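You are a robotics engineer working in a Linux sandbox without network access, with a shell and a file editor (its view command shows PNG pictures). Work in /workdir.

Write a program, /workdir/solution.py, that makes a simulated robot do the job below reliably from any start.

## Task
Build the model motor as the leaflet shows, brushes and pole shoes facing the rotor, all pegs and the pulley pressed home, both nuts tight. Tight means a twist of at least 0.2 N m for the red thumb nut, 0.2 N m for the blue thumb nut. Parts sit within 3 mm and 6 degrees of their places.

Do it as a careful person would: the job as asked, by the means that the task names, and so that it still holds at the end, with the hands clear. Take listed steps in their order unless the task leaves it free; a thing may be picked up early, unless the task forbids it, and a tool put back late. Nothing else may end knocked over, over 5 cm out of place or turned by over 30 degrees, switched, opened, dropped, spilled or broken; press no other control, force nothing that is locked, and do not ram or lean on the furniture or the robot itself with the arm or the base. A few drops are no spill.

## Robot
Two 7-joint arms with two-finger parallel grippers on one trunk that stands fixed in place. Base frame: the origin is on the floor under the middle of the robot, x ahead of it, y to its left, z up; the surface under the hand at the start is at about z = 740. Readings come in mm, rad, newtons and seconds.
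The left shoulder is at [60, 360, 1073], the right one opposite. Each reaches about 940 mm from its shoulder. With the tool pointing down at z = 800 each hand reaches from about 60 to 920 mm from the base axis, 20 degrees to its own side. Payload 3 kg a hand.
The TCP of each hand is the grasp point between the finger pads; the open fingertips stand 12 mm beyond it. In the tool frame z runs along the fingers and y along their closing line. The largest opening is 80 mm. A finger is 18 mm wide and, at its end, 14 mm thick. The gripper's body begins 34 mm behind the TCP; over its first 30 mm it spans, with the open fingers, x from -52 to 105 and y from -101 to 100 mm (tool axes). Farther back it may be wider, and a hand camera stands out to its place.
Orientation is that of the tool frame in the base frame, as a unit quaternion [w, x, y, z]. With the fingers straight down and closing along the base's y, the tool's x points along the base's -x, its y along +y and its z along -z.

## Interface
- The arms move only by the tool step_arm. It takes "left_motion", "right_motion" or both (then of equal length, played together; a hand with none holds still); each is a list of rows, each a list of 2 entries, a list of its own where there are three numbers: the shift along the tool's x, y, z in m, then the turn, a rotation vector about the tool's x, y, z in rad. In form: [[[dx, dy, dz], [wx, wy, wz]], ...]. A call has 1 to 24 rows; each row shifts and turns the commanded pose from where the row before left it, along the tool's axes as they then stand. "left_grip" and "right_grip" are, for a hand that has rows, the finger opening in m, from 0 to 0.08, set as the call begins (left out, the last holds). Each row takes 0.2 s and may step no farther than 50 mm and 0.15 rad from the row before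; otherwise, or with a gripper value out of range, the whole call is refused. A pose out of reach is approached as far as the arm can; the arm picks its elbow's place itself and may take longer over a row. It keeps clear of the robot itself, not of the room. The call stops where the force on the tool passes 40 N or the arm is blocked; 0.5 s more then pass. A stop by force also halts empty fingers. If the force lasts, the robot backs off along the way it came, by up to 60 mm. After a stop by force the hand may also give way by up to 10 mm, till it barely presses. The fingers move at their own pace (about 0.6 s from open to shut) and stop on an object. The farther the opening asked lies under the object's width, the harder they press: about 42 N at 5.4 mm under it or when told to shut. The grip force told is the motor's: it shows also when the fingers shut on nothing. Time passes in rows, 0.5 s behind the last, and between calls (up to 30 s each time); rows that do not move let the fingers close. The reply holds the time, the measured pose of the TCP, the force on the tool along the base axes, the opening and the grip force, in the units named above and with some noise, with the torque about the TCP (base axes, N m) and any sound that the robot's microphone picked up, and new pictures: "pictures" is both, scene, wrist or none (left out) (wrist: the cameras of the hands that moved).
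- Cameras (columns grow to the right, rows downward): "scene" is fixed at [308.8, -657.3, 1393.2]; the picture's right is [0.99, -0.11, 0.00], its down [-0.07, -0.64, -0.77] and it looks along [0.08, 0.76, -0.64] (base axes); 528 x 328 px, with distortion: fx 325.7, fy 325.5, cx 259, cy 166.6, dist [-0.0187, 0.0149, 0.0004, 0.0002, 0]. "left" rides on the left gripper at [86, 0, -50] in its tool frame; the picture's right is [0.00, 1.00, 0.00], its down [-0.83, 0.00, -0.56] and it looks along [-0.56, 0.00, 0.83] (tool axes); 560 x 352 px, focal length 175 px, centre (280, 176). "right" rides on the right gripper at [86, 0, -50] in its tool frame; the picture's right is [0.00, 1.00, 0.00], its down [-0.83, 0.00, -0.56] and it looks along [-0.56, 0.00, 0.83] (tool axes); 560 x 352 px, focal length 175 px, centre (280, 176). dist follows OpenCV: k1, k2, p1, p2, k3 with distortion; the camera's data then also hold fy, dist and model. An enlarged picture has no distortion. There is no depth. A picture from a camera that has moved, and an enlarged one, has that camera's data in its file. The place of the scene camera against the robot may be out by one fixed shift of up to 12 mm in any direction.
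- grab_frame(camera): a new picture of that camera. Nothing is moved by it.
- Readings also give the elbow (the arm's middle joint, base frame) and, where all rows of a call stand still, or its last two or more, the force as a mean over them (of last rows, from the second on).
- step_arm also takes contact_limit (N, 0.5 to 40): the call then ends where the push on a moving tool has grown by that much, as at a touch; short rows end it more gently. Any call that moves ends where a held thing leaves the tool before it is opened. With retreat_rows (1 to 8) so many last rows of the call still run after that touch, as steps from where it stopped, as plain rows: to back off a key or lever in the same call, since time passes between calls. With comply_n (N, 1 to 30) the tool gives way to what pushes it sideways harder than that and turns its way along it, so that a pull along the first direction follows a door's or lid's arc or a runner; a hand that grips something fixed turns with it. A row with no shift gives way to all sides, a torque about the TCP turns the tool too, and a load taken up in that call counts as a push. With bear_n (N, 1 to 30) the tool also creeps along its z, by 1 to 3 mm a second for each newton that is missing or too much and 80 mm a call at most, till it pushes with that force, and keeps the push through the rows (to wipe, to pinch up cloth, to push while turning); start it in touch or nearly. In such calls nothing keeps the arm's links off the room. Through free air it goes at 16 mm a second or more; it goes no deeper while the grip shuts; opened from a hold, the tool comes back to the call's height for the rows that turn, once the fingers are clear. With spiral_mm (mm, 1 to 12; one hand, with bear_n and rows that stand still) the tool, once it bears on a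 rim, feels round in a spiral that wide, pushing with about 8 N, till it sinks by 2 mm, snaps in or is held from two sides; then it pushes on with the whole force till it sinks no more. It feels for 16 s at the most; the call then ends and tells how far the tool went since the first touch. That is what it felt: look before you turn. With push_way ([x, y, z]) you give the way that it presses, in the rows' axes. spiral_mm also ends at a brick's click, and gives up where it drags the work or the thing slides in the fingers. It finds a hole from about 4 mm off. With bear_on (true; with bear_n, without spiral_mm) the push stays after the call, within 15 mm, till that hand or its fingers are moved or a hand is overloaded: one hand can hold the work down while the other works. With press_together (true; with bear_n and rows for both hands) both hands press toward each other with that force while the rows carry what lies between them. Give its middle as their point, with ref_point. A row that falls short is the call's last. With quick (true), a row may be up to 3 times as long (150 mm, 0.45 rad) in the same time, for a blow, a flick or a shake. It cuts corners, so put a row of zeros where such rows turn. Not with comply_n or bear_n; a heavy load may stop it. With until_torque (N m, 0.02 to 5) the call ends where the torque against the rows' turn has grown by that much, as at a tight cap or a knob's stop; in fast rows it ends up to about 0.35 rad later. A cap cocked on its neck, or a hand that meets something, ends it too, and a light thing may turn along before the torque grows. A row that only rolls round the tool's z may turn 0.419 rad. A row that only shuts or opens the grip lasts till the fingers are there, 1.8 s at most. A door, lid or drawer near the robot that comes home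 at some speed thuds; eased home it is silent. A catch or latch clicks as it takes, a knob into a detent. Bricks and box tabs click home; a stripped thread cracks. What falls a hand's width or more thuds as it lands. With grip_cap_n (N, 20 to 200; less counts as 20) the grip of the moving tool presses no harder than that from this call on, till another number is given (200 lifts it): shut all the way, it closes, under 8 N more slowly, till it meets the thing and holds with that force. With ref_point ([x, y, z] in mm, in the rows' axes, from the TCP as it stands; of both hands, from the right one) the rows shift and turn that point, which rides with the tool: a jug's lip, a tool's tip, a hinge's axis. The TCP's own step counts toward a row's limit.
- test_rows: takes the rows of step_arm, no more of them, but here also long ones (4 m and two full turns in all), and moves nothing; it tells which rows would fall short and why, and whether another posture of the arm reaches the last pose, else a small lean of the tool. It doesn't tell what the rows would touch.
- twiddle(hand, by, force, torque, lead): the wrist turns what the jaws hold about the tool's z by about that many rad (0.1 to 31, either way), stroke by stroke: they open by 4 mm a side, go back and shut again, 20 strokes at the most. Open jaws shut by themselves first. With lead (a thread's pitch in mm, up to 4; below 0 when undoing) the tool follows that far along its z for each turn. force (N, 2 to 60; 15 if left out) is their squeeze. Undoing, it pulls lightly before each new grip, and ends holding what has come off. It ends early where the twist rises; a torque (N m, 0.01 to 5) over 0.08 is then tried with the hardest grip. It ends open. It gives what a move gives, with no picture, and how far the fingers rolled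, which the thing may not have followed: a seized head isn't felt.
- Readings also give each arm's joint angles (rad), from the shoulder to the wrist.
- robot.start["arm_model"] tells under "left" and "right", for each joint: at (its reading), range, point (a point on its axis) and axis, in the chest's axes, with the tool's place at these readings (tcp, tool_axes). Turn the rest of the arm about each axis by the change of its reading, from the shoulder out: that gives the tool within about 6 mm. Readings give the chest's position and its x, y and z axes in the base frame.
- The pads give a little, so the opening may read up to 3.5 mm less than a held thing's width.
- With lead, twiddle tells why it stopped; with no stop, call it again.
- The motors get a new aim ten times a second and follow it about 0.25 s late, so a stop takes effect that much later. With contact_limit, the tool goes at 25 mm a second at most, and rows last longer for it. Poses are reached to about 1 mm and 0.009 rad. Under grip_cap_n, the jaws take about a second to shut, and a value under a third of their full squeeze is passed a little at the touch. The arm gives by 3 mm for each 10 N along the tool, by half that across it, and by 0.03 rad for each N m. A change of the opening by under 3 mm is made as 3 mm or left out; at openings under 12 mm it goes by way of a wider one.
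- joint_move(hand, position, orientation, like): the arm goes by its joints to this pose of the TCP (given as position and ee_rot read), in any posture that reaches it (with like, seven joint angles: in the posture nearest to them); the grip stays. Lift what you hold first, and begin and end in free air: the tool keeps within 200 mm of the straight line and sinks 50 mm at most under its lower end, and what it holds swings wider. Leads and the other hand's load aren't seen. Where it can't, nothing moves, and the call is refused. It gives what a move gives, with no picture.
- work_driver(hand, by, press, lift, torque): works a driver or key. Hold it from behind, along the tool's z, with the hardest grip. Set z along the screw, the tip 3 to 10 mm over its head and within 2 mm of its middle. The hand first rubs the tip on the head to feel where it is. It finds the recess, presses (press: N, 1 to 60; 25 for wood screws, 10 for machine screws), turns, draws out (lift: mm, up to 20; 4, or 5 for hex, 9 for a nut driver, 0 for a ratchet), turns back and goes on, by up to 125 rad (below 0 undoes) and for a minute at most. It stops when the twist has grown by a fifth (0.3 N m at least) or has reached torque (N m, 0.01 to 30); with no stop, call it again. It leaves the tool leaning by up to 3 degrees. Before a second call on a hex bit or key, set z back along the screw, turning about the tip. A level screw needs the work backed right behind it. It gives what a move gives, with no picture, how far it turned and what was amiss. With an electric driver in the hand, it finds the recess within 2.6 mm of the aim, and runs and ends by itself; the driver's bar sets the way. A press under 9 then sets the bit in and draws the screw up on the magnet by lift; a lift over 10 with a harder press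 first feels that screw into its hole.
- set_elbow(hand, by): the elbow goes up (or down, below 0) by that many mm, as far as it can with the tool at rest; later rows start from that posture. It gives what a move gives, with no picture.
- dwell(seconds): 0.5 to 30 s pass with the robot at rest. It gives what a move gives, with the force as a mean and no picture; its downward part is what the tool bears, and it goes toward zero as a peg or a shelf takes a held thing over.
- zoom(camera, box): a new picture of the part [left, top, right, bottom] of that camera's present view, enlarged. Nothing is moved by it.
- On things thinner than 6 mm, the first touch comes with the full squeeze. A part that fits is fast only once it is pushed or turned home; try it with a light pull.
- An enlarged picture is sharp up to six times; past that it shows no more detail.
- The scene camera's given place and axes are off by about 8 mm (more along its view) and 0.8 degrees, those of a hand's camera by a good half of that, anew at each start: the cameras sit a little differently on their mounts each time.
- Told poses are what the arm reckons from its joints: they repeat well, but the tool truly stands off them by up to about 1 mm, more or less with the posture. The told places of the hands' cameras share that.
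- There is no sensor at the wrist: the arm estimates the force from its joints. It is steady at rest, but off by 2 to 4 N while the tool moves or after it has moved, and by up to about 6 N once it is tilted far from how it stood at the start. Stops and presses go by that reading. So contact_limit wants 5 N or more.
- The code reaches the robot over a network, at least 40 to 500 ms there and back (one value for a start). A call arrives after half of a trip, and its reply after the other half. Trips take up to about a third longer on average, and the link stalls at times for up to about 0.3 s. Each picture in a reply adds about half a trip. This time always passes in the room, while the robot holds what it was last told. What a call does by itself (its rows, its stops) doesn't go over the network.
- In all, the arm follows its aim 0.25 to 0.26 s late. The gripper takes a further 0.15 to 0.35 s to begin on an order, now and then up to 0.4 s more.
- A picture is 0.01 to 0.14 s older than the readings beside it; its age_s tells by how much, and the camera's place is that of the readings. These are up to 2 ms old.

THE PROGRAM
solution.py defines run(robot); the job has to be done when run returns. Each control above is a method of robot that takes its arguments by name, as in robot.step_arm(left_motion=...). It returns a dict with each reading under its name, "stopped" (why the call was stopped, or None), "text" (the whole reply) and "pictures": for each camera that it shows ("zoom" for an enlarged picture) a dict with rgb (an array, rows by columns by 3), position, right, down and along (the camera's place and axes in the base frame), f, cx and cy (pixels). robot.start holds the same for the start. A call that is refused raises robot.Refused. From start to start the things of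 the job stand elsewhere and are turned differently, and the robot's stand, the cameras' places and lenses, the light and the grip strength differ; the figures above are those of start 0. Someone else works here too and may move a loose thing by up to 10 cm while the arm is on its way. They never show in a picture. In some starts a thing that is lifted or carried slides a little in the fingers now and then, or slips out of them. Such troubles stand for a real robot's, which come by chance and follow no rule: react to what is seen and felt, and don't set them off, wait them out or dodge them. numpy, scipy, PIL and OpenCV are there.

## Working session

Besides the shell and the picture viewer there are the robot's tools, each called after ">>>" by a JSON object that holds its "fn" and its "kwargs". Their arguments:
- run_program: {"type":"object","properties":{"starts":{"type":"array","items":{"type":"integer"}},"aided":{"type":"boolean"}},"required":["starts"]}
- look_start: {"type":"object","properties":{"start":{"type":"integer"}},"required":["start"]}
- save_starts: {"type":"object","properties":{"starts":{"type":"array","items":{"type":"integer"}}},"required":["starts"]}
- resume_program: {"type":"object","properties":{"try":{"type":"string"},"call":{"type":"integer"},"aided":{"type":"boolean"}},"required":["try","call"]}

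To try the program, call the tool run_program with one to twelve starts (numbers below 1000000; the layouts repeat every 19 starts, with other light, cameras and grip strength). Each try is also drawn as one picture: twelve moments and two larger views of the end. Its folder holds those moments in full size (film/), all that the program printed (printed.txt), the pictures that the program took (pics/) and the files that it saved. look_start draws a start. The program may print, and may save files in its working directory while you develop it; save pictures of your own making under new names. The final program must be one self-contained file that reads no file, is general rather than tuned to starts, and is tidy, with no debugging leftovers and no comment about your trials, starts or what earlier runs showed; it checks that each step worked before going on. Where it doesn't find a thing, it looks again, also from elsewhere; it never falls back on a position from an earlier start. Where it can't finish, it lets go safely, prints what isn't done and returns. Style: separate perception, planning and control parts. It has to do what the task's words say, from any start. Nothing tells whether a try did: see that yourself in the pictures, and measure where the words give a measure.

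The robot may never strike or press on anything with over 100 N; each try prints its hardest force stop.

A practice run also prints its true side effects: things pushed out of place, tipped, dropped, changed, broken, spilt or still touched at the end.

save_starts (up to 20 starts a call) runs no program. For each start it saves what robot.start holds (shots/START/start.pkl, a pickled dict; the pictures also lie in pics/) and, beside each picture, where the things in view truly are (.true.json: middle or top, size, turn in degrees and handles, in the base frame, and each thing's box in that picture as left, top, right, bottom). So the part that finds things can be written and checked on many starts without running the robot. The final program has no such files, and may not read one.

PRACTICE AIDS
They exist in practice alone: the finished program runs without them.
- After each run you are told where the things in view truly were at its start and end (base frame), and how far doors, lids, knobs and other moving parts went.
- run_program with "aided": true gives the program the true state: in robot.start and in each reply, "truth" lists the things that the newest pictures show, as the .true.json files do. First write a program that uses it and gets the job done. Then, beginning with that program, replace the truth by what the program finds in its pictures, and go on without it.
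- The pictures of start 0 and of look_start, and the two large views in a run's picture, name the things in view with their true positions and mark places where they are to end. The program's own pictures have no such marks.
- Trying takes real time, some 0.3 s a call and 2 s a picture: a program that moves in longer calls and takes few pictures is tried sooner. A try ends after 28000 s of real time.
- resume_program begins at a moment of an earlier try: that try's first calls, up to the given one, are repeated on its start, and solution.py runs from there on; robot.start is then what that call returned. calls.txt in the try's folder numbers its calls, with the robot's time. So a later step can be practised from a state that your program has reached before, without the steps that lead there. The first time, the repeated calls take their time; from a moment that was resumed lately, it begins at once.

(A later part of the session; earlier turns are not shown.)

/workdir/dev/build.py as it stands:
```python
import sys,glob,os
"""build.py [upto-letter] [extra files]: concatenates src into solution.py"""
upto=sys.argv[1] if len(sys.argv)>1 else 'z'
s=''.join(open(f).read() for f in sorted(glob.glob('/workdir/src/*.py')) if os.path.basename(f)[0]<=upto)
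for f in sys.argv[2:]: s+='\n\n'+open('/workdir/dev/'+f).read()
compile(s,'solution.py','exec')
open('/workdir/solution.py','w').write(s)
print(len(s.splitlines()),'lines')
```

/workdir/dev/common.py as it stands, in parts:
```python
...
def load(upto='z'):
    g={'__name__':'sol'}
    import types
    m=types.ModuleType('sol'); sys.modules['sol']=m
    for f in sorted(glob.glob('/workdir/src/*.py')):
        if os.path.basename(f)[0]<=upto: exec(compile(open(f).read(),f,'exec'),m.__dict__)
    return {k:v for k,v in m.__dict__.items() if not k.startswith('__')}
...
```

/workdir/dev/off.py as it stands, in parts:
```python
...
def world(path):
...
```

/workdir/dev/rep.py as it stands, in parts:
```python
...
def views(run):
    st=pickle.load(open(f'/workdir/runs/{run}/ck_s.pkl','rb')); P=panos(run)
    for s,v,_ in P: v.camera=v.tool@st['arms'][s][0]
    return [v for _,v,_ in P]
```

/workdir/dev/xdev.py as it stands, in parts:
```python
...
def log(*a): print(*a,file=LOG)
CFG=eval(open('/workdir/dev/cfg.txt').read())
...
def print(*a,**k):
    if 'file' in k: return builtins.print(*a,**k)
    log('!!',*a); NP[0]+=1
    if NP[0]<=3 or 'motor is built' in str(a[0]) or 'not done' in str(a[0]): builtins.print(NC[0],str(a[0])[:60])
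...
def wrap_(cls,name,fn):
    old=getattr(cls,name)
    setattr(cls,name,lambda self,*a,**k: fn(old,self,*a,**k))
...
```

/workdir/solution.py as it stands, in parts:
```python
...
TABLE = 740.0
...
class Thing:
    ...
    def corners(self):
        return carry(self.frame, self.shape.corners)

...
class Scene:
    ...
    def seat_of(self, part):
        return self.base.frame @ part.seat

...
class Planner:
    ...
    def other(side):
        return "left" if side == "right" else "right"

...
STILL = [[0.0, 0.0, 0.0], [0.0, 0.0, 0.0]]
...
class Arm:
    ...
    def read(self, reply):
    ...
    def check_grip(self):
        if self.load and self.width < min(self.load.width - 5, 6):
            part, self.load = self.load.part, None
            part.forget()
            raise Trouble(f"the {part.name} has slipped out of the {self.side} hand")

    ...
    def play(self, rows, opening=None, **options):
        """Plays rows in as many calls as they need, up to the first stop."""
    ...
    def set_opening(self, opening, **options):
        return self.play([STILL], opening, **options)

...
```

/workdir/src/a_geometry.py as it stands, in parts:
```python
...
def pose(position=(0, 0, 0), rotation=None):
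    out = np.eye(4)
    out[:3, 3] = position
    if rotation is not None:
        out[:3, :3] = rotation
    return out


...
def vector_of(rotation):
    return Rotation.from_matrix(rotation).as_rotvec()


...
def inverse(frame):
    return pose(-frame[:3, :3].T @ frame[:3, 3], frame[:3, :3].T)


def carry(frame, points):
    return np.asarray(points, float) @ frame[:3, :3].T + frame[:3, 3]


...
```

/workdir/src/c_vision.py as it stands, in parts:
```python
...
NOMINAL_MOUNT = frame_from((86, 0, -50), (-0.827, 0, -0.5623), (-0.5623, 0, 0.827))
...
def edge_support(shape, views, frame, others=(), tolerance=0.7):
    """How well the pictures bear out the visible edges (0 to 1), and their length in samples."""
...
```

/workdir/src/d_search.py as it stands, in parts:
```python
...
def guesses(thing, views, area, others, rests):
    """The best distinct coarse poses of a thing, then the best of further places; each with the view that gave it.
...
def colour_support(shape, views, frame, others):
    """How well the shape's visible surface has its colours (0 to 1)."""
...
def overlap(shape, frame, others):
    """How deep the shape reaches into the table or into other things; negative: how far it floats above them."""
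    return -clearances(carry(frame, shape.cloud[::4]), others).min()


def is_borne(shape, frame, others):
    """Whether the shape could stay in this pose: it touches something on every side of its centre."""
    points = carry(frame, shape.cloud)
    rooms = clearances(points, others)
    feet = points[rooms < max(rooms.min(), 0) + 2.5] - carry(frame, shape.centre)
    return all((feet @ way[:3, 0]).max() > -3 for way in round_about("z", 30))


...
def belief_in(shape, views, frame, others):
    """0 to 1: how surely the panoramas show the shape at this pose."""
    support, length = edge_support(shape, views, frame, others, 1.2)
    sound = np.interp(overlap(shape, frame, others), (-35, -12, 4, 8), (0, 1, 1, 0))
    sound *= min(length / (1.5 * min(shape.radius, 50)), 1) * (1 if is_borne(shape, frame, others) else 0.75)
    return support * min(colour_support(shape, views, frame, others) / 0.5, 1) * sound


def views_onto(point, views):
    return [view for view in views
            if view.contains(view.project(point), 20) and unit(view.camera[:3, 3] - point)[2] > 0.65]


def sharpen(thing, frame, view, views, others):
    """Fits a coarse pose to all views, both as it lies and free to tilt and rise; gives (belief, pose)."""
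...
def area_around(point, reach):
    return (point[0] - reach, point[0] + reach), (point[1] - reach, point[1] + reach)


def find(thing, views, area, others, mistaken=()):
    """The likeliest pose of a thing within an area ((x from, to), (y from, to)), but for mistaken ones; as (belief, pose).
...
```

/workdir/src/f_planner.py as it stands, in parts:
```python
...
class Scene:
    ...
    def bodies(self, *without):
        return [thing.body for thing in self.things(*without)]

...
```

```bash
cd /workdir/dev; cat > t2.py <<'E'
from rep import *
G=find.__globals__
ib=G['is_borne']
for run,k in (('040_start63',0),('040_start69',2)):
    sc,pl=world(run+'/ck_s'); V=views(run); p=sc.parts[k]; F=p.frame
    others=sc.bodies(*sc.parts,*sc.fixtures[1:])
    for f in (ib,lambda *a:True):
        G['is_borne']=f
        for fr,v in guesses(p,V,area_around(p.middle,40),others,p.rests)[:2]:
            b,R=sharpen(p,fr,v,V,others); vs=list(dict.fromkeys([v,*views_onto(p.middle,V)]))
            print(run,b,carry(R,p.shape.middle),ib(p.shape,R,others),len(vs),edge_support(p.shape,vs,R,others,1.2),colour_support(p.shape,vs,R,others),overlap(p.shape,R,others))
E
python3 t2.py; cat ../src/c_vision.py | sed -n 1,140p
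```

```text
040_start63 0.5183120300722918 [698.01  79.73 747.06] True 2 (np.float64(0.4783120300722917), np.float64(767.7105952781642)) 0.6940045839366119 -0.05748708037970118
040_start63 0.17169913121877492 [698.86  78.99 747.  ] True 2 (np.float64(0.2308090367892683), np.float64(789.4897732645959)) 0.28529890564687455 0.00581554057998801
040_start63 0.5183120300722918 [698.01  79.73 747.06] True 2 (np.float64(0.4783120300722917), np.float64(767.7105952781642)) 0.6940045839366119 -0.05748708037970118
040_start63 0.17169913121877492 [698.86  78.99 747.  ] True 2 (np.float64(0.2308090367892683), np.float64(789.4897732645959)) 0.28529890564687455 0.00581554057998801
040_start69 0.5201831090239375 [310.51 -22.3  770.01] True 2 (np.float64(0.48018310902393746), np.float64(836.6668320359543)) 0.5319388837128621 -10.087724305050756
040_start69 0.25509027672132584 [314.58 -42.8  770.01] True 2 (np.float64(0.3278446378998442), np.float64(829.9217798422171)) 0.3280368989701693 -10.07812348808568
040_start69 0.5201831090239375 [310.51 -22.3  770.01] True 2 (np.float64(0.48018310902393746), np.float64(836.6668320359543)) 0.5319388837128621 -10.087724305050756
040_start69 0.25509027672132584 [314.58 -42.8  770.01] True 2 (np.float64(0.3278446378998442), np.float64(829.9217798422171)) 0.3280368989701693 -10.07812348808568


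# ======================================================================================
# Perception: pictures, and fitting shapes to them
# ======================================================================================

NOMINAL_MOUNT = frame_from((86, 0, -50), (-0.827, 0, -0.5623), (-0.5623, 0, 0.827))
FINE = np.float32(127)  # Maps of pictures are kept as whole numbers, in so many steps to the unit.


def sample(image, pixels):
    """Bilinear look-up of an image at an array of (column, row)."""
    grid = pixels.astype(np.float32).reshape(len(pixels), -1, 2)
    values = cv2.remap(image, grid, None, cv2.INTER_LINEAR, borderMode=cv2.BORDER_REPLICATE)
    return values.reshape(pixels.shape[:-1] + image.shape[2:])


class View:
    """One undistorted picture of a hand camera, with what may stand in its way."""

    def __init__(self, picture, tool, mount, hiders=()):
        self.rgb = picture["rgb"]
        self.focal = picture["f"]
        self.centre = np.array([picture["cx"], picture["cy"]]) - 0.5
        self.size = np.array(self.rgb.shape[1::-1])
        self.tool = tool
        self.camera = tool @ mount
        self.hiders = list(hiders)
        smooth = self.smoothed()
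        self.slopes = [np.int16(np.rint(cv2.Sobel(smooth, -1, *order, scale=FINE / 8))) for order in ((1, 0), (0, 1))]
        self.grain = max(float(np.median(np.linalg.norm(self.slopes[0][::2, ::2], axis=2))) / FINE, 0.35)

    def smoothed(self):
        return cv2.GaussianBlur(self.rgb.astype(np.float32), (0, 0), 1.0)

    def pixels(self, in_camera):
        return in_camera[..., :2] / np.maximum(in_camera[..., 2:], 1.0) * self.focal + self.centre

    def project(self, points):
        return self.pixels(carry(inverse(self.camera), points))

    def rays(self, pixels):
        flat = (np.asarray(pixels, float) - self.centre) / self.focal
        return np.concatenate([flat, np.ones_like(flat[..., :1])], axis=-1) @ self.camera[:3, :3].T

    def contains(self, pixels, margin=2):
        return np.all((pixels >= margin) & (pixels <= self.size - 1 - margin), axis=-1)

    def shows(self, points, others=()):
        """Which points are in the picture and not behind a known thing."""
        free = self.contains(self.project(points))
        eye = self.camera[:3, 3]
        for shape, frame in [*self.hiders, *others]:
            towards, to_middle = unit(points - eye), carry(frame, shape.middle) - eye
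            near = free & (np.linalg.norm(np.cross(towards, to_middle), axis=1) < shape.radius)
            if near.any():
                back = inverse(frame)
                free[near] = ~shape.blocks(carry(back, points[near]), carry(back, eye))
        return free

    def strength(self, contrast):
        """0 to 1: how surely a colour slope is an edge and not grain or shading."""
        return contrast ** 2 / (contrast ** 2 + (1.5 + 3 * self.grain) ** 2)


@dataclass
class Matches:
    """Points of a shape's edges, and the lines in a picture on which they were found."""
    points: np.ndarray
    normals: np.ndarray
    targets: np.ndarray
    strengths: np.ndarray
    weights: np.ndarray
    scales: np.ndarray
    groups: np.ndarray

    def misfit(self, view, in_camera):
        """Distance of each point from its line, in mm at the thing."""
        return (np.sum(view.pixels(carry(in_camera, self.points)) * self.normals, axis=1) - self.targets) * self.scales


def match_edges(shape, view, in_camera, reach, others=()):
    """Looks across each visible edge, up to reach mm to either side, for the likeliest slope."""
    index = shape.edges_seen_from(inverse(in_camera)[:3, 3])
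    index = index[view.shows(carry(view.camera @ in_camera, shape.edge_points[index]), others)]
    if len(index) < 5:
        return None
    points = shape.edge_points[index]
    seen = carry(in_camera, points)
    pixels, scales = view.pixels(seen), seen[:, 2] / view.focal
    along = view.pixels(carry(in_camera, points + 0.1 * shape.edge_tangents[index])) - pixels
    weights = shape.edge_weights[index] * np.minimum(np.linalg.norm(along, axis=1) * scales / 0.1, 1.0)
    along = unit(along)
    normals = along[:, ::-1] * (1, -1)
    span = max(reach / np.median(scales), 2.0)
    offsets = np.arange(-np.ceil(span) - 1, np.ceil(span) + 2)
    grid = pixels[:, None] + offsets[:, None] * normals[:, None]
    gx, gy = (sum(sample(slope, grid + k * along[:, None]) / FINE for k in (-1.5, 0, 1.5)) / 3 for slope in view.slopes)
    across = np.linalg.norm(gx * normals[:, :1, None] + gy * normals[:, 1:, None], axis=2)
    askew = np.linalg.norm(gx * along[:, :1, None] + gy * along[:, 1:, None], axis=2)
    before, middle, after = across[:, :-2], across[:, 1:-1], across[:, 2:]
    strengths = view.strength(np.maximum(across - askew, 0)[:, 1:-1]) * ((middle >= before) & (middle > after))
    best = np.argmax(strengths * middle ** 0.3 * np.exp(-(offsets[1:-1] / span) ** 2), axis=1)
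    rows = np.arange(len(best))
    a, b, c = before[rows, best], middle[rows, best], after[rows, best]
    found = offsets[1:-1][best] + np.clip((a - c) / np.minimum(2 * (a - 2 * b + c), -1e-6), -0.5, 0.5)
    return Matches(points, normals, np.sum(pixels * normals, axis=1) + found, strengths[rows, best], weights, scales,
                   shape.edge_groups[index])


def align(shape, views, in_camera, spread, reaches, others=()):
    """Finds the parameters for which in_camera(parameters, view) lays the shape on its edges.

    The parameters start at zero and are held to about +- spread; reaches narrows the search round by round.
    """
    spread = np.asarray(spread, float)
    values = np.zeros(len(spread))
    nudges = np.diag(spread * 1e-3)
    for reach in reaches:
        found = [(view, match_edges(shape, view, in_camera(values, view), reach, others)) for view in views]
        found = [(view, matches) for view, matches in found if matches is not None]
        if not found:
            break
        trust = np.concatenate([matches.strengths * matches.weights for _, matches in found])
        noise = np.concatenate([np.maximum(0.35 * reach, 0.7 * matches.scales) for _, matches in found])

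        def misfits(parameters):
            return np.concatenate([matches.misfit(view, in_camera(parameters, view)) for view, matches in found])

        errors = misfits(values)
        jacobian = np.column_stack([(misfits(values + nudge) - errors) * 1e3 for nudge in nudges])
        step = np.zeros(len(spread))
        for _ in range(4):
            weights = trust / (1 + ((errors + jacobian @ step) / noise) ** 2) ** 2 / (2 * noise) ** 2
            normal = jacobian.T @ (weights[:, None] * jacobian) + np.eye(len(spread))
            step = -np.linalg.solve(normal, jacobian.T @ (weights * errors) + values / spread)
        values = values + step * spread
    return values
```

```bash
cd /workdir/dev; grep -E '  find ' ../runs/040_start69/log.txt | sed -n 13,30p | cut -c1-60; cat > t2.py <<'E'
from rep import *
G=find.__globals__
for run in ('040_start69',):
    sc,pl=world(run+'/ck_s'); V=views(run)
    print([np.round(v.camera[:3,3]) for v in V])
    for p in sc.parts:
        others=sc.bodies(p,*sc.fixtures[1:]); vs=views_onto(p.middle,V)
        print(p.name,round(belief_in(p.shape,vs,p.frame,others)+.04,2),[round(edge_support(p.shape,[v],p.frame,others,1.2)[0],2) for v in vs],[V.index(v) for v in vs])
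E
python3 t2.py; grep -c REFUSED ../runs/040_start69/log.txt; grep -n REFUSED ../runs/040_start69/log.txt | head -3
```

```text
  find leaflet 0.25 (array([659., 135., 788.]), array([0., 0
  find leaflet 0.71 (array([705., -70., 788.]), array([-0., 
  find leaflet 0.27 (array([ 816., -112.,  788.]), array([-0
  find leaflet 0.81 (array([706., -67., 788.]), array([-0., 
  find parts holder 0.98 (array([475., 154., 750.]), array([
  find parts holder 0.96 (array([ 475., -255.,  750.]), arra
  find rotor 0.67 (array([309., -23., 770.]), array([0., 0.,
  find red pole shoe 0.74 (array([297., 188., 756.]), array(
  find blue pole shoe 0.78 (array([ 555., -467.,  753.]), ar
  find bridge 0.78 (array([562., -18., 745.]), array([0., 0.
  find black post 0.67 (array([311., 318., 747.]), array([ 1
  find white post 0.65 (array([ 651., -344.,  747.]), array(
  find yellow brush holder 0.77 (array([432., 275., 747.]), 
  find green brush holder 0.78 (array([ 306., -280.,  747.])
  find black cap 0.69 (array([369., 166., 748.]), array([1. 
  find white cap 0.70 (array([ 576., -119.,  748.]), array([
  find first coil 0.85 (array([ 462., -376.,  753.]), array(
  find second coil 0.79 (array([544., 278., 754.]), array([0
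[array([ 657.,  482., 1130.]), array([ 427.,  482., 1129.]), array([ 428.,  162., 1130.]), array([ 657.,  162., 1130.]), array([ 662., -480., 1113.]), array([ 432., -479., 1113.]), array([ 432., -160., 1113.]), array([ 662., -160., 1113.])]
black post 0.67 [np.float64(0.7), np.float64(0.56)] [1, 2]
white post 0.57 [np.float64(0.56), np.float64(0.48)] [4, 7]
rotor 0.51 [np.float64(0.5), np.float64(0.43)] [2, 6]
black cap 0.64 [np.float64(0.63), np.float64(0.67), np.float64(0.49)] [1, 2, 6]
white cap 0.55 [np.float64(0.47), np.float64(0.53), np.float64(0.69), np.float64(0.53), np.float64(0.32)] [2, 3, 5, 6, 7]
pulley 0.59 [np.float64(0.48), np.float64(0.59)] [5, 6]
yellow brush holder 0.68 [np.float64(0.47), np.float64(0.65), np.float64(0.68), np.float64(0.69)] [0, 1, 2, 3]
green brush holder 0.55 [np.float64(0.48), np.float64(0.54)] [5, 6]
red pole shoe 0.74 [np.float64(0.65), np.float64(0.72)] [1, 2]
blue pole shoe 0.62 [np.float64(0.62), np.float64(0.54), np.float64(0.55), np.float64(0.59)] [4, 5, 6, 7]
first coil 0.7 [np.float64(0.63), np.float64(0.64), np.float64(0.64), np.float64(0.71)] [4, 5, 6, 7]
second coil 0.69 [np.float64(0.56), np.float64(0.67), np.float64(0.66), np.float64(0.7)] [0, 1, 2, 3]
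bridge 0.57 [np.float64(0.58), np.float64(0.63), np.float64(0.4), np.float64(0.44)] [2, 3, 6, 7]
red nut 0.77 [np.float64(0.65), np.float64(0.8), np.float64(0.76), np.float64(0.85), np.float64(0.76), np.float64(0.53)] [0, 1, 2, 3, 6, 7]
blue nut 0.75 [np.float64(0.71), np.float64(0.69), np.float64(0.72), np.float64(0.74)] [4, 5, 6, 7]
0
```

```bash
cd /workdir/dev; cat > t2.py <<'E'
from rep import *
for run in ('040_start69','040_start63','040_start70','039_start54'):
    st=pickle.load(open(f'/workdir/runs/{run}/ck_s.pkl','rb')); s0=st['start']
    for h in('left','right'):
        m=json.load(open(f'/workdir/runs/{run}/pics/000_{h}.json'))
        w,x,y,z=s0[h+'_ee_rot']; T=pose(s0[h+'_position'],Rotation.from_quat([x,y,z,w]).as_matrix())
        C=pose(m['position'],Rotation.from_matrix(np.column_stack([m['right'],m['down'],m['along']])).as_matrix())
        d=inverse(NOMINAL_MOUNT)@inverse(T)@C; e=inverse(NOMINAL_MOUNT)@st['arms'][h][0]
        print(run,h,d[:3,3],np.degrees(vector_of(d[:3,:3])),m['f'],e[:3,3],np.degrees(vector_of(e[:3,:3])))
E
python3 t2.py; sed -n 1,30p ../runs/040_start69/calls.txt | cut -c1-150; ls ../runs/040_start69/pics | head -20
```

```text
040_start69 left [-0.07  0.4  -0.94] [-0.   -0.05  0.09] 175.1 [ 1.49 -0.58 -9.22] [ 0.34  0.17 -0.42]
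040_start69 right [0.5  0.16 0.83] [-0.01 -0.03  0.08] 175.1 [0.14 0.02 6.73] [-0.55 -0.24  0.11]
040_start63 left [ 0.2   0.26 -0.91] [-0.07  0.03 -0.08] 175.1 [-1.83 -3.49 -7.16] [ 0.25 -0.1   0.24]
040_start63 right [ 0.27 -0.8  -0.06] [-0.08  0.06 -0.06] 175.1 [-0.76  2.84  3.55] [-0.04  0.05  0.57]
040_start70 left [ 0.    0.16 -0.95] [0.13 0.11 0.09] 175.1 [0.08 0.01 6.15] [ 0.09  0.12 -0.03]
040_start70 right [0.77 0.19 0.25] [0.06 0.09 0.14] 175.1 [-5.67 -2.53  4.64] [-0.22 -0.48 -0.34]
039_start54 left [ 0.17  0.17 -0.61] [ 0.01 -0.09 -0.05] 175.1 [ 4.99 -5.77 -0.44] [-0.3   0.37  0.02]
039_start54 right [ 0.17 -0.66 -0.27] [-0.06 -0.04 -0.01] 175.1 [ 1.78  1.06 -7.06] [-0.09 -0.47  0.22]
1 3.3 s joint_move
2 6.2 s joint_move
3 7.3 s dwell
4 7.4 s grab_frame
5 7.6 s zoom
6 7.8 s zoom
7 8.0 s zoom
8 8.2 s zoom
9 11.1 s joint_move
10 12.2 s dwell
11 12.4 s grab_frame
12 12.6 s zoom
13 12.7 s zoom
14 12.9 s zoom
15 13.1 s zoom
16 15.9 s joint_move
17 17.0 s dwell
18 17.1 s grab_frame
19 17.3 s zoom
20 17.5 s zoom
21 17.7 s zoom
22 17.9 s zoom
23 21.7 s joint_move
24 22.8 s dwell
25 22.9 s grab_frame
26 23.1 s zoom
27 23.3 s zoom
28 23.5 s zoom
29 23.7 s zoom
30 27.3 s joint_move
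000_left.json
000_left.png
000_right.json
000_right.png
000_scene.json
000_scene.png
005_left.json
005_left.png
006_zoom.json
006_zoom.png
007_zoom.json
007_zoom.png
008_zoom.json
008_zoom.png
009_zoom.json
009_zoom.png
013_left.json
013_left.png
014_zoom.json
014_zoom.png
```

```bash
cd /workdir && cat > dev/h2.py <<'E'
# practice hook: lets parts fall on purpose, to try the recovery
RNG=np.random.default_rng(int(os.getcwd().split('start')[1])+CFG.get('seed',0))
PLAN={p:(RNG.integers(1,7) if RNG.random()<CFG.get('p',.5) else -1) for p in job.scene.parts}
KEYS={'post':'bearing post','cap':'bearing cap','nut':'thumb nut','coil':'field coil'}
def true_of(p):
    w=p.name.split(); key='field coil' if w[-1]=='coil' else 'motor rotor' if p.name=='rotor' else ' '.join(w[:-1]+[KEYS.get(w[-1],w[-1])])
    return [{k:v for k,v in t.items() if k not in('name','box')} for n,t in TRUTH.items() if key in n]
BUSY=[False]
def _drop(old,self,*a,**k):
    r=old(self,*a,**k)
    if self.load and not BUSY[0] and not r['stopped'] and not self.other.load and 'bear_n' not in k:
        p=self.load.part; seat=job.scene.base.frame is not None and job.scene.seat_of(p)
        free=p.corners[:,2].min()>TABLE+38 and (seat is False or np.linalg.norm(carry(seat,p.shape.middle)-p.middle)>p.travel+20)
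        if free:
            PLAN[p]-=1
            if PLAN[p]==0:
                BUSY[0]=True
                log('!! DROP',p.name,np.round(p.middle),'from seat',np.round(p.middle-carry(seat,p.shape.middle)) if seat is not False else '')
                self.set_opening(min(80,self.width+12)); self.play([STILL]*2); self.set_opening(0); BUSY[0]=False
                self.check_grip()
    return r
wrap_(Arm,'glide',_drop); wrap_(Arm,'swing',_drop)
def _loc(old,self,thing):
    lost=thing.frame is None
    try: return old(self,thing)
    finally:
        if lost and isinstance(thing,Part): log('  located',thing.name,thing.frame is not None and (np.round(thing.middle),np.round(thing.frame[2,:3],2)),'TRUE',true_of(thing))
wrap_(Lookout,'locate',_loc)
E
echo "dict(attempts=6,hook='h2.py',p=.5)" > dev/cfg.txt && python3 dev/build.py z xdev.py && python3 -c "import ast;ast.parse(open('solution.py').read())"
```

```text
3042 lines
```

>>> {"fn": "run_program", "kwargs": {"starts": [0,1,2,3,4,5,6,7,9,13], "aided": true}}

```text
start 0: the program ran to its end; ended at 1798 s after 1113 calls; force stops 1, the hardest at 40 N; side effects: none; picture: runs/041_start0/film.png
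truly, at the start (base frame, mm): motor rotor middle [383.0, 22.0, 770.0], turned -179.0 degrees; field coil middle [411.0, 184.0, 753.0], turned -107.0 degrees; field coil middle [334.0, -107.0, 753.0], turned 161.0 degrees; steel bridge middle [667.0, 113.0, 745.0], turned -175.0 degrees; black bearing post middle [372.0, 328.0, 747.0], turned 15.0 degrees; white bearing post middle [344.0, -222.0, 747.0], turned 105.0 degrees; black bearing cap middle [308.0, 90.0, 747.0], turned 36.0 degrees; white bearing cap middle [416.0, -135.0, 747.0], turned -151.0 degrees; orange pulley middle [450.0, -249.0, 762.0], turned -173.0 degrees; yellow brush holder middle [475.0, 409.0, 747.0], turned 35.0 degrees; green brush holder middle [302.0, -34.0, 747.0], turned -156.0 degrees; red pole shoe middle [639.0, -42.0, 755.0], turned 118.0 degrees; blue pole shoe middle [600.0, 28.0, 753.0], turned 161.0 degrees; red thumb nut middle [347.0, 161.0, 747.0], turned -115.0 degrees; blue thumb nut middle [467.0, -314.0, 747.0], turned -96.0 degrees; motor parts holder middle [525.0, -155.0, 750.0], turned -90.0 degrees
truly, at the end (base frame, mm): motor rotor middle [500.0, 53.0, 798.0], turned -180.0 degrees; field coil middle [501.0, 267.0, 773.0], turned -111.0 degrees; field coil middle [534.0, 41.0, 832.0], turned 159.0 degrees; steel bridge middle [673.0, 204.0, 745.0], turned 140.0 degrees; black bearing post middle [500.0, 125.0, 776.0], turned 90.0 degrees; white bearing post middle [501.0, -7.0, 775.0], turned -90.0 degrees; black bearing cap middle [500.0, 125.0, 806.0], turned -90.0 degrees; white bearing cap middle [501.0, -7.0, 806.0], turned 90.0 degrees; orange pulley middle [501.0, -30.0, 798.0], turned 180.0 degrees; yellow brush holder middle [473.0, 89.0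, 779.0], turned -90.0 degrees; green brush holder middle [529.0, 89.0, 779.0], turned -90.0 degrees; red pole shoe middle [471.0, 41.0, 807.0], turned -90.0 degrees; blue pole shoe middle [529.0, 42.0, 807.0], turned -90.0 degrees; red thumb nut middle [347.0, 161.0, 747.0], turned -115.0 degrees; blue thumb nut middle [467.0, -314.0, 747.0], turned -96.0 degrees; yellow patch lead middle [426.0, 654.0, 742.0]
truly, parts that move: teal kit box inner wall turns from 90 (shut) to 0 (open) degrees: 0 at the start, 0 to 0 on the way, 0 at the end; teal kit box front wall turns from 90 (shut) to 0 (open) degrees: -0 at the start, -0 to -0 on the way, -0 at the end
121 the bridge has moved
217 the white post has slipped out of the left hand
303 the rotor has slipped out of the left hand
1113 not done: first coil, second coil, bridge, red nut, blue nut

start 1: the program ran to its end; ended at 850 s after 582 calls; force stops 0; side effects: none; picture: runs/041_start1/film.png
truly, at the start (base frame, mm): motor rotor middle [339.0, 73.0, 770.0], turned -179.0 degrees; field coil middle [383.0, 305.0, 753.0], turned 84.0 degrees; field coil middle [466.0, -359.0, 753.0], turned -63.0 degrees; steel bridge middle [455.0, 365.0, 745.0], turned -86.0 degrees; black bearing post middle [558.0, 403.0, 747.0], turned 138.0 degrees; white bearing post middle [639.0, -37.0, 747.0], turned -66.0 degrees; black bearing cap middle [471.0, 390.0, 754.0], turned 94.0 degrees; white bearing cap middle [355.0, -96.0, 747.0], turned 4.0 degrees; orange pulley middle [475.0, -278.0, 762.0], turned 150.0 degrees; yellow brush holder middle [371.0, 490.0, 747.0], turned 6.0 degrees; green brush holder middle [380.0, -203.0, 747.0], turned 142.0 degrees; red pole shoe middle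 [637.0, 269.0, 755.0], turned -25.0 degrees; blue pole shoe middle [608.0, 116.0, 753.0], turned 30.0 degrees; red thumb nut middle [408.0, 219.0, 747.0], turned 114.0 degrees; blue thumb nut middle [335.0, -177.0, 747.0], turned 151.0 degrees; yellow patch lead middle [426.0, 654.0, 742.0]
truly, at the end (base frame, mm): motor rotor middle [500.0, 51.0, 798.0], turned 180.0 degrees; field coil middle [383.0, 305.0, 753.0], turned 84.0 degrees; field coil middle [466.0, -359.0, 753.0], turned -63.0 degrees; steel bridge middle [455.0, 365.0, 745.0], turned -86.0 degrees; black bearing post middle [500.0, 124.0, 776.0], turned 90.0 degrees; white bearing post middle [500.0, -8.0, 776.0], turned -90.0 degrees; black bearing cap middle [500.0, 124.0, 815.0], turned -90.0 degrees; white bearing cap middle [355.0, -96.0, 747.0], turned 4.0 degrees; orange pulley middle [475.0, -278.0, 762.0], turned 150.0 degrees; yellow brush holder middle [371.0, 490.0, 747.0], turned 6.0 degrees; green brush holder middle [380.0, -203.0, 747.0], turned 142.0 degrees; red pole shoe middle [637.0, 269.0, 755.0], turned -25.0 degrees; blue pole shoe middle [608.0, 116.0, 753.0], turned 30.0 degrees; red thumb nut middle [408.0, 219.0, 747.0], turned 114.0 degrees; blue thumb nut middle [335.0, -177.0, 747.0], turned 151.0 degrees; yellow patch lead middle [426.0, 654.0, 742.0]
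truly, parts that move: teal kit box front wall turns from 90 (shut) to 0 (open) degrees: -0 at the start, -0 to -0 on the way, -0 at the end; teal kit box right front ear turns from 90 (shut) to 0 (open) degrees: -0 at the start, -0 to -0 on the way, -0 at the end; teal kit box inner wall turns from 90 (shut) to 0 (open) degrees: 0 at the start, 0 to 0 on the way, 0 at the end
264 the black cap has slipped out of the right hand
284 the black cap is not where it was seen
302 the black cap is not where it was seen
582 not done: black cap, white cap, pulley, yellow brush holder,

start 2: the program ran to its end; ended at 1655 s after 1323 calls; force stops 1, the hardest at 40 N; side effects: none; picture: runs/041_start2/film.png
truly, at the start (base frame, mm): motor rotor middle [288.0, -28.0, 770.0], turned -174.0 degrees; field coil middle [332.0, 151.0, 753.0], turned -85.0 degrees; field coil middle [361.0, -193.0, 753.0], turned -153.0 degrees; steel bridge middle [448.0, 294.0, 745.0], turned -14.0 degrees; black bearing post middle [585.0, 39.0, 747.0], turned 130.0 degrees; white bearing post middle [589.0, -199.0, 747.0], turned 8.0 degrees; black bearing cap middle [472.0, 280.0, 754.0], turned 3.0 degrees; white bearing cap middle [294.0, -317.0, 747.0], turned 108.0 degrees; orange pulley middle [514.0, -417.0, 762.0], turned 148.0 degrees; yellow brush holder middle [410.0, 89.0, 747.0], turned 76.0 degrees; green brush holder middle [248.0, -256.0, 747.0], turned 164.0 degrees; red pole shoe middle [314.0, 247.0, 755.0], turned 3.0 degrees; blue pole shoe middle [449.0, -335.0, 753.0], turned -91.0 degrees; red thumb nut middle [598.0, 140.0, 747.0], turned -141.0 degrees; blue thumb nut middle [572.0, -128.0, 747.0], turned -104.0 degrees; motor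 parts holder middle [475.0, -255.0, 750.0], turned -90.0 degrees
truly, at the end (base frame, mm): motor rotor middle [450.0, -47.0, 798.0], turned 179.0 degrees; field coil middle [483.0, -60.0, 832.0], turned 145.0 degrees; field coil middle [417.0, -59.0, 832.0], turned 106.0 degrees; steel bridge middle [448.0, 294.0, 745.0], turned -14.0 degrees; black bearing post middle [450.0, 26.0, 776.0], turned -90.0 degrees; white bearing post middle [449.0, -106.0, 776.0], turned -90.0 degrees; black bearing cap middle [450.0, 26.0, 806.0], turned 90.0 degrees; white bearing cap middle [449.0, -106.0, 806.0], turned 90.0 degrees; orange pulley middle [449.0, -130.0, 798.0], turned 179.0 degrees; yellow brush holder middle [423.0, -10.0, 779.0], turned -90.0 degrees; green brush holder middle [478.0, -11.0, 779.0], turned -90.0 degrees; red pole shoe middle [421.0, -58.0, 807.0], turned -90.0 degrees; blue pole shoe middle [478.0, -59.0, 807.0], turned -90.0 degrees; red thumb nut middle [598.0, 140.0, 747.0], turned -141.0 degrees; blue thumb nut middle [572.0, -128.0, 747.0], turned -104.0 degrees; pocket meter middle [435.0, -590.0, 748.0], turned -85.0 degrees
158 the black post has slipped out of the left hand
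293 the rotor has slipped out of the right hand
529 the yellow brush holder has slipped out of the left hand
1323 not done: second coil, bridge, red nut, blue nut

start 3: the program ran to its end; ended at 1413 s after 827 calls; force stops 0; side effects: none; picture: runs/041_start3/film.png
truly, at the start (base frame, mm): motor rotor middle [367.0, 6.0, 770.0], turned 177.0 degrees; field coil middle [354.0, 154.0, 753.0], turned -178.0 degrees; field coil middle [378.0, -143.0, 753.0], turned 79.0 degrees; steel bridge middle [521.0, 333.0, 745.0], turned 120.0 degrees; black bearing post middle [670.0, 290.0, 747.0], turned 121.0 degrees; white bearing post middle [578.0, -306.0, 747.0], turned 67.0 degrees; black bearing cap middle [482.0, 341.0, 753.0], turned 120.0 degrees; white bearing cap middle [366.0, -309.0, 747.0], turned -48.0 degrees; orange pulley middle [457.0, -341.0, 762.0], turned -173.0 degrees; yellow brush holder middle [383.0, 240.0, 747.0], turned 34.0 degrees; green brush holder middle [407.0, -233.0, 747.0], turned 83.0 degrees; red pole shoe middle [640.0, -87.0, 755.0], turned -52.0 degrees; blue pole shoe middle [628.0, -192.0, 753.0], turned 161.0 degrees; red thumb nut middle [639.0, 120.0, 747.0], turned -156.0 degrees; blue thumb nut middle [460.0, -403.0, 747.0], turned -4.0 degrees; motor parts holder middle [525.0, 205.0, 750.0], turned -90.0 degrees
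truly, at the end (base frame, mm): motor rotor middle [500.0, 0.0, 798.0], turned 180.0 degrees; field coil middle [354.0, 154.0, 753.0], turned -178.0 degrees; field coil middle [378.0, -143.0, 753.0], turned 79.0 degrees; steel bridge middle [521.0, 333.0, 745.0], turned 120.0 degrees; black bearing post middle [500.0, 74.0, 776.0], turned -90.0 degrees; white bearing post middle [500.0, -58.0, 776.0], turned 90.0 degrees; black bearing cap middle [500.0, 75.0, 806.0], turned -90.0 degrees; white bearing cap middle [500.0, -58.0, 814.0], turned 90.0 degrees; orange pulley middle [457.0, -341.0, 762.0], turned -173.0 degrees; yellow brush holder middle [383.0, 240.0, 747.0], turned 34.0 degrees; green brush holder middle [407.0, -233.0, 747.0], turned 83.0 degrees; red pole shoe middle [640.0, -87.0, 755.0], turned -52.0 degrees; blue pole shoe middle [483.0, -164.0, 773.0], turned -67.0 degrees; red thumb nut middle [639.0, 120.0, 747.0], turned -156.0 degrees; blue thumb nut middle [460.0, -403.0, 747.0], turned -4.0 degrees; yellow patch lead middle [426.0, 604.0, 742.0]
truly, parts that move: teal kit box wall top turns from 90 (shut) to 0 (open) degrees: -0 at the start, -0 to -0 on the way, -0 at the end
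112 the blue pole shoe has slipped out of the right hand
144 the black post has slipped out of the left hand
311 the black cap has slipped out of the left hand
827 not done: white cap, pulley, yellow brush holder, green brus

start 4: the program ran to its end; ended at 1995 s after 1164 calls; force stops 0; side effects: none; picture: runs/041_start4/film.png
truly, at the start (base frame, mm): motor rotor middle [340.0, -127.0, 770.0], turned -176.0 degrees; field coil middle [278.0, 4.0, 753.0], turned 162.0 degrees; field coil middle [355.0, -310.0, 753.0], turned 88.0 degrees; steel bridge middle [509.0, -25.0, 745.0], turned -87.0 degrees; black bearing post middle [310.0, 154.0, 747.0], turned -143.0 degrees; white bearing post middle [580.0, -534.0, 747.0], turned 131.0 degrees; black bearing cap middle [581.0, 122.0, 747.0], turned -177.0 degrees; white bearing cap middle [377.0, -546.0, 747.0], turned 84.0 degrees; orange pulley middle [395.0, -470.0, 762.0], turned -175.0 degrees; yellow brush holder middle [601.0, -26.0, 747.0], turned -143.0 degrees; green brush holder middle [292.0, -378.0, 747.0], turned -10.0 degrees; red pole shoe middle [503.0, 249.0, 755.0], turned 57.0 degrees; blue pole shoe middle [554.0, -82.0, 755.0], turned -16.0 degrees; red thumb nut middle [274.0, -90.0, 747.0], turned 2.0 degrees; blue thumb nut middle [619.0, -354.0, 747.0], turned 67.0 degrees; motor parts holder middle [475.0, 55.0, 750.0], turned -90.0 degrees
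truly, at the end (base frame, mm): motor rotor middle [450.0, -147.0, 798.0], turned 180.0 degrees; field coil middle [418.0, -158.0, 832.0], turned -45.0 degrees; field coil middle [483.0, -158.0, 832.0], turned -52.0 degrees; steel bridge middle [450.0, -158.0, 851.0], turned 90.0 degrees; black bearing post middle [450.0, -74.0, 775.0], turned -90.0 degrees; white bearing post middle [450.0, -206.0, 775.0], turned -90.0 degrees; black bearing cap middle [450.0, -74.0, 806.0], turned -90.0 degrees; white bearing cap middle [450.0, -206.0, 806.0], turned 90.0 degrees; orange pulley middle [450.0, -229.0, 798.0], turned 179.0 degrees; yellow brush holder middle [423.0, -110.0, 779.0], turned -90.0 degrees; green brush holder middle [479.0, -110.0, 779.0], turned -90.0 degrees; red pole shoe middle [421.0, -158.0, 807.0], turned -90.0 degrees; blue pole shoe middle [479.0, -158.0, 807.0], turned -90.0 degrees; red thumb nut middle [417.0, -158.0, 863.0], turned 2.0 degrees; blue thumb nut middle [483.0, -158.0, 863.0], turned 45.0 degrees; pocket meter middle [435.0, -690.0, 748.0], turned -85.0 degrees
truly, parts that move: teal kit box inner wall turns from 90 (shut) to 0 (open) degrees: 0 at the start, 0 to 0 on the way, 0 at the end; teal kit box wall top turns from 90 (shut) to 0 (open) degrees: -0 at the start, -0 to -0 on the way, -0 at the end
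100 the black post has moved
265 the black cap has slipped out of the left hand
286 the black cap has moved
1164 the motor is built

start 5: the program ran to its end; ended at 2868 s after 1233 calls; force stops 0; side effects: none; picture: runs/041_start5/film.png
truly, at the start (base frame, mm): motor rotor middle [409.0, 34.0, 770.0], turned -174.0 degrees; field coil middle [460.0, 227.0, 753.0], turned -59.0 degrees; field coil middle [394.0, -99.0, 753.0], turned -115.0 degrees; steel bridge middle [428.0, 364.0, 745.0], turned -118.0 degrees; black bearing post middle [378.0, 183.0, 747.0], turned 27.0 degrees; white bearing post middle [711.0, 15.0, 747.0], turned -170.0 degrees; black bearing cap middle [430.0, 329.0, 752.0], turned -118.0 degrees; white bearing cap middle [752.0, -227.0, 747.0], turned 106.0 degrees; orange pulley middle [454.0, -169.0, 762.0], turned 154.0 degrees; yellow brush holder middle [650.0, 356.0, 747.0], turned -100.0 degrees; green brush holder middle [695.0, -223.0, 747.0], turned -54.0 degrees; red pole shoe middle [690.0, 207.0, 755.0], turned 11.0 degrees; blue pole shoe middle [565.0, -341.0, 753.0], turned 1.0 degrees; red thumb nut middle [544.0, 378.0, 747.0], turned 12.0 degrees; blue thumb nut middle [373.0, -228.0, 747.0], turned 41.0 degrees; rotor rest middle [409.0, 31.0, 756.0], turned -84.0 degrees
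truly, at the end (base frame, mm): motor rotor middle [551.0, 54.0, 798.0], turned -180.0 degrees; field coil middle [584.0, 43.0, 832.0], turned -147.0 degrees; field coil middle [518.0, 43.0, 832.0], turned -98.0 degrees; steel bridge middle [550.0, 43.0, 851.0], turned -92.0 degrees; black bearing post middle [550.0, 127.0, 775.0], turned 90.0 degrees; white bearing post middle [551.0, -5.0, 775.0], turned 90.0 degrees; black bearing cap middle [550.0, 127.0, 806.0], turned -90.0 degrees; white bearing cap middle [551.0, -5.0, 805.0], turned 90.0 degrees; orange pulley middle [551.0, -29.0, 798.0], turned -180.0 degrees; yellow brush holder middle [523.0, 91.0, 779.0], turned -90.0 degrees; green brush holder middle [578.0, 91.0, 779.0], turned -90.0 degrees; red pole shoe middle [522.0, 43.0, 807.0], turned -90.0 degrees; blue pole shoe middle [579.0, 43.0, 806.0], turned -90.0 degrees; red thumb nut middle [518.0, 43.0, 863.0], turned 167.0 degrees; blue thumb nut middle [373.0, -228.0, 747.0], turned 41.0 degrees; yellow patch lead middle [476.0, 654.0, 742.0]
truly, parts that move: teal kit box right front ear turns from 90 (shut) to 0 (open) degrees: -0 at the start, -0 to -0 on the way, -0 at the end
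234 the black cap has moved
274 the black cap has slipped out of the right hand
376 the white cap has slipped out of the right hand
1233 not done: red nut, blue nut

start 6: the program ran to its end; ended at 934 s after 633 calls; force stops 2, the hardest at 45 N; side effects: none; picture: runs/041_start6/film.png
truly, at the start (base frame, mm): motor rotor middle [389.0, -92.0, 770.0], turned -174.0 degrees; field coil middle [635.0, 238.0, 753.0], turned -167.0 degrees; field coil middle [407.0, -254.0, 753.0], turned 176.0 degrees; steel bridge middle [427.0, 200.0, 745.0], turned 74.0 degrees; black bearing post middle [698.0, 80.0, 747.0], turned -133.0 degrees; white bearing post middle [418.0, -337.0, 747.0], turned -129.0 degrees; black bearing cap middle [555.0, 288.0, 747.0], turned -154.0 degrees; white bearing cap middle [396.0, -425.0, 747.0], turned -68.0 degrees; orange pulley middle [526.0, -422.0, 762.0], turned 162.0 degrees; yellow brush holder middle [376.0, 126.0, 747.0], turned 48.0 degrees; green brush holder middle [565.0, -510.0, 747.0], turned -40.0 degrees; red pole shoe middle [447.0, 294.0, 755.0], turned -101.0 degrees; blue pole shoe middle [678.0, -159.0, 753.0], turned 38.0 degrees; red thumb nut middle [443.0, 43.0, 747.0], turned 28.0 degrees; blue thumb nut middle [443.0, -519.0, 747.0], turned -12.0 degrees; motor base middle [550.0, -100.0, 751.0], turned -90.0 degrees
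truly, at the end (base frame, mm): motor rotor middle [550.0, -97.0, 798.0], turned 180.0 degrees; field coil middle [635.0, 238.0, 753.0], turned -167.0 degrees; field coil middle [407.0, -254.0, 753.0], turned 176.0 degrees; steel bridge middle [427.0, 200.0, 745.0], turned 74.0 degrees; black bearing post middle [550.0, -23.0, 776.0], turned 90.0 degrees; white bearing post middle [550.0, -155.0, 776.0], turned 90.0 degrees; black bearing cap middle [550.0, -24.0, 806.0], turned -90.0 degrees; white bearing cap middle [550.0, -155.0, 807.0], turned 90.0 degrees; orange pulley middle [551.0, -179.0, 798.0], turned 179.0 degrees; yellow brush holder middle [506.0, 26.0, 747.0], turned -93.0 degrees; green brush holder middle [565.0, -510.0, 747.0], turned -40.0 degrees; red pole shoe middle [447.0, 294.0, 755.0], turned -101.0 degrees; blue pole shoe middle [678.0, -159.0, 753.0], turned 38.0 degrees; red thumb nut middle [443.0, 43.0, 747.0], turned 28.0 degrees; blue thumb nut middle [443.0, -519.0, 747.0], turned -12.0 degrees; pocket meter middle [535.0, -640.0, 748.0], turned -85.0 degrees
180 the white post has slipped out of the left hand
243 the rotor has slipped out of the right hand
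517 the yellow brush holder has slipped out of the right hand
633 not done: yellow brush holder, green brush holder, red pole

start 7: the program ran to its end; ended at 1804 s after 1086 calls; force stops 0; side effects: none; picture: runs/041_start7/film.png
truly, at the start (base frame, mm): motor rotor middle [326.0, -43.0, 770.0], turned -167.0 degrees; field coil middle [597.0, 309.0, 753.0], turned -132.0 degrees; field coil middle [313.0, -351.0, 753.0], turned 123.0 degrees; steel bridge middle [303.0, 119.0, 745.0], turned 154.0 degrees; black bearing post middle [450.0, 272.0, 747.0], turned 114.0 degrees; white bearing post middle [472.0, -382.0, 747.0], turned -8.0 degrees; black bearing cap middle [585.0, -6.0, 747.0], turned 176.0 degrees; white bearing cap middle [437.0, -460.0, 747.0], turned -127.0 degrees; orange pulley middle [308.0, -261.0, 762.0], turned -159.0 degrees; yellow brush holder middle [453.0, 76.0, 747.0], turned -111.0 degrees; green brush holder middle [512.0, -370.0, 747.0], turned 151.0 degrees; red pole shoe middle [570.0, 90.0, 755.0], turned -82.0 degrees; blue pole shoe middle [596.0, -320.0, 753.0], turned 22.0 degrees; red thumb nut middle [296.0, 298.0, 747.0], turned 164.0 degrees; blue thumb nut middle [603.0, -74.0, 747.0], turned -136.0 degrees; motor parts holder middle [475.0, -255.0, 750.0], turned -90.0 degrees
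truly, at the end (base frame, mm): motor rotor middle [450.0, -46.0, 798.0], turned 180.0 degrees; field coil middle [597.0, 309.0, 753.0], turned -132.0 degrees; field coil middle [313.0, -351.0, 753.0], turned 123.0 degrees; steel bridge middle [303.0, 119.0, 745.0], turned 154.0 degrees; black bearing post middle [450.0, 27.0, 776.0], turned 90.0 degrees; white bearing post middle [450.0, -105.0, 775.0], turned -90.0 degrees; black bearing cap middle [450.0, 27.0, 806.0], turned -90.0 degrees; white bearing cap middle [450.0, -105.0, 806.0], turned 90.0 degrees; orange pulley middle [450.0, -129.0, 798.0], turned 0.0 degrees; yellow brush holder middle [422.0, -9.0, 779.0], turned -90.0 degrees; green brush holder middle [478.0, -9.0, 779.0], turned -90.0 degrees; red pole shoe middle [422.0, -57.0, 808.0], turned -90.0 degrees; blue pole shoe middle [596.0, -320.0, 753.0], turned 22.0 degrees; red thumb nut middle [296.0, 298.0, 747.0], turned 164.0 degrees; blue thumb nut middle [603.0, -74.0, 747.0], turned -136.0 degrees; pocket meter middle [435.0, -590.0, 748.0], turned -85.0 degrees
251 the black cap has slipped out of the right hand
411 the pulley has slipped out of the right hand
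713 the red pole shoe has slipped out of the right hand
1086 not done: red pole shoe, blue pole shoe, first coil, second

start 9: the program ran to its end; ended at 1886 s after 1073 calls; force stops 1, the hardest at 40 N; side effects: none; picture: runs/041_start9/film.png
truly, at the start (base frame, mm): motor rotor middle [300.0, -124.0, 770.0], turned 170.0 degrees; field coil middle [583.0, -223.0, 753.0], turned -54.0 degrees; field coil middle [279.0, -319.0, 753.0], turned 73.0 degrees; steel bridge middle [648.0, 146.0, 745.0], turned -18.0 degrees; black bearing post middle [441.0, -28.0, 747.0], turned 0.0 degrees; white bearing post middle [266.0, -421.0, 747.0], turned 112.0 degrees; black bearing cap middle [628.0, 131.0, 757.0], turned 162.0 degrees; white bearing cap middle [376.0, -563.0, 747.0], turned 47.0 degrees; orange pulley middle [536.0, -480.0, 762.0], turned 169.0 degrees; yellow brush holder middle [342.0, 87.0, 747.0], turned -44.0 degrees; green brush holder middle [315.0, -480.0, 747.0], turned -166.0 degrees; red pole shoe middle [341.0, -317.0, 755.0], turned 3.0 degrees; blue pole shoe middle [568.0, -48.0, 753.0], turned -170.0 degrees; red thumb nut middle [276.0, 24.0, 747.0], turned 65.0 degrees; blue thumb nut middle [465.0, -538.0, 747.0], turned 154.0 degrees; motor leaflet middle [748.0, -175.0, 873.0], turned -95.0 degrees
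truly, at the end (base frame, mm): motor rotor middle [450.0, -146.0, 798.0], turned 0.0 degrees; field coil middle [418.0, -158.0, 832.0], turned 93.0 degrees; field coil middle [483.0, -157.0, 832.0], turned 150.0 degrees; steel bridge middle [451.0, -158.0, 851.0], turned 90.0 degrees; black bearing post middle [450.0, -73.0, 775.0], turned 90.0 degrees; white bearing post middle [450.0, -205.0, 775.0], turned -90.0 degrees; black bearing cap middle [450.0, -73.0, 806.0], turned -90.0 degrees; white bearing cap middle [450.0, -205.0, 806.0], turned 90.0 degrees; orange pulley middle [450.0, -229.0, 798.0], turned 159.0 degrees; yellow brush holder middle [422.0, -109.0, 779.0], turned -90.0 degrees; green brush holder middle [478.0, -110.0, 779.0], turned -90.0 degrees; red pole shoe middle [421.0, -158.0, 807.0], turned -90.0 degrees; blue pole shoe middle [479.0, -157.0, 807.0], turned -90.0 degrees; red thumb nut middle [418.0, -158.0, 863.0], turned -88.0 degrees; blue thumb nut middle [483.0, -157.0, 863.0], turned 85.0 degrees; pocket meter middle [435.0, -690.0, 748.0], turned -85.0 degrees
178 the white post has slipped out of the right hand
435 the pulley has to be taken afresh
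573 the green brush holder has slipped out of the right hand
1073 the motor is built

start 13: the program ran to its end; ended at 1549 s after 1054 calls; force stops 2, the hardest at 41 N; side effects: none; picture: runs/041_start13/film.png
truly, at the start (base frame, mm): motor rotor middle [311.0, -63.0, 770.0], turned -162.0 degrees; field coil middle [340.0, 67.0, 753.0], turned 96.0 degrees; field coil middle [553.0, 1.0, 753.0], turned 99.0 degrees; steel bridge middle [413.0, 322.0, 745.0], turned 175.0 degrees; black bearing post middle [516.0, 319.0, 747.0], turned 175.0 degrees; white bearing post middle [583.0, -239.0, 747.0], turned -85.0 degrees; black bearing cap middle [327.0, 291.0, 747.0], turned 9.0 degrees; white bearing cap middle [289.0, -300.0, 747.0], turned -66.0 degrees; orange pulley middle [357.0, -393.0, 762.0], turned -175.0 degrees; yellow brush holder middle [295.0, 161.0, 747.0], turned -75.0 degrees; green brush holder middle [588.0, -158.0, 747.0], turned 23.0 degrees; red pole shoe middle [467.0, 60.0, 772.0], turned 0.0 degrees; blue pole shoe middle [530.0, -394.0, 753.0], turned -160.0 degrees; red thumb nut middle [669.0, 167.0, 747.0], turned 70.0 degrees; blue thumb nut middle [302.0, -238.0, 747.0], turned 24.0 degrees; motor parts holder middle [442.0, 169.0, 750.0], turned -91.0 degrees
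truly, at the end (base frame, mm): motor rotor middle [450.0, -47.0, 798.0], turned -180.0 degrees; field coil middle [482.0, -57.0, 832.0], turned -133.0 degrees; field coil middle [468.0, 174.0, 773.0], turned 100.0 degrees; steel bridge middle [413.0, 322.0, 745.0], turned 175.0 degrees; black bearing post middle [450.0, 26.0, 775.0], turned 90.0 degrees; white bearing post middle [450.0, -106.0, 775.0], turned -90.0 degrees; black bearing cap middle [450.0, 26.0, 806.0], turned -90.0 degrees; white bearing cap middle [450.0, -106.0, 806.0], turned 90.0 degrees; orange pulley middle [450.0, -129.0, 798.0], turned 0.0 degrees; yellow brush holder middle [422.0, -10.0, 779.0], turned -90.0 degrees; green brush holder middle [478.0, -10.0, 779.0], turned -90.0 degrees; red pole shoe middle [421.0, -58.0, 806.0], turned -90.0 degrees; blue pole shoe middle [479.0, -57.0, 807.0], turned -90.0 degrees; red thumb nut middle [669.0, 167.0, 747.0], turned 70.0 degrees; blue thumb nut middle [302.0, -238.0, 747.0], turned 24.0 degrees; pocket meter middle [435.0, -590.0, 748.0], turned -85.0 degrees
128 the black post has slipped out of the left hand
327 the black cap has slipped out of the right hand
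527 the yellow brush holder has slipped out of the right hand
1054 not done: first coil, second coil, bridge, red nut, blue nut
```

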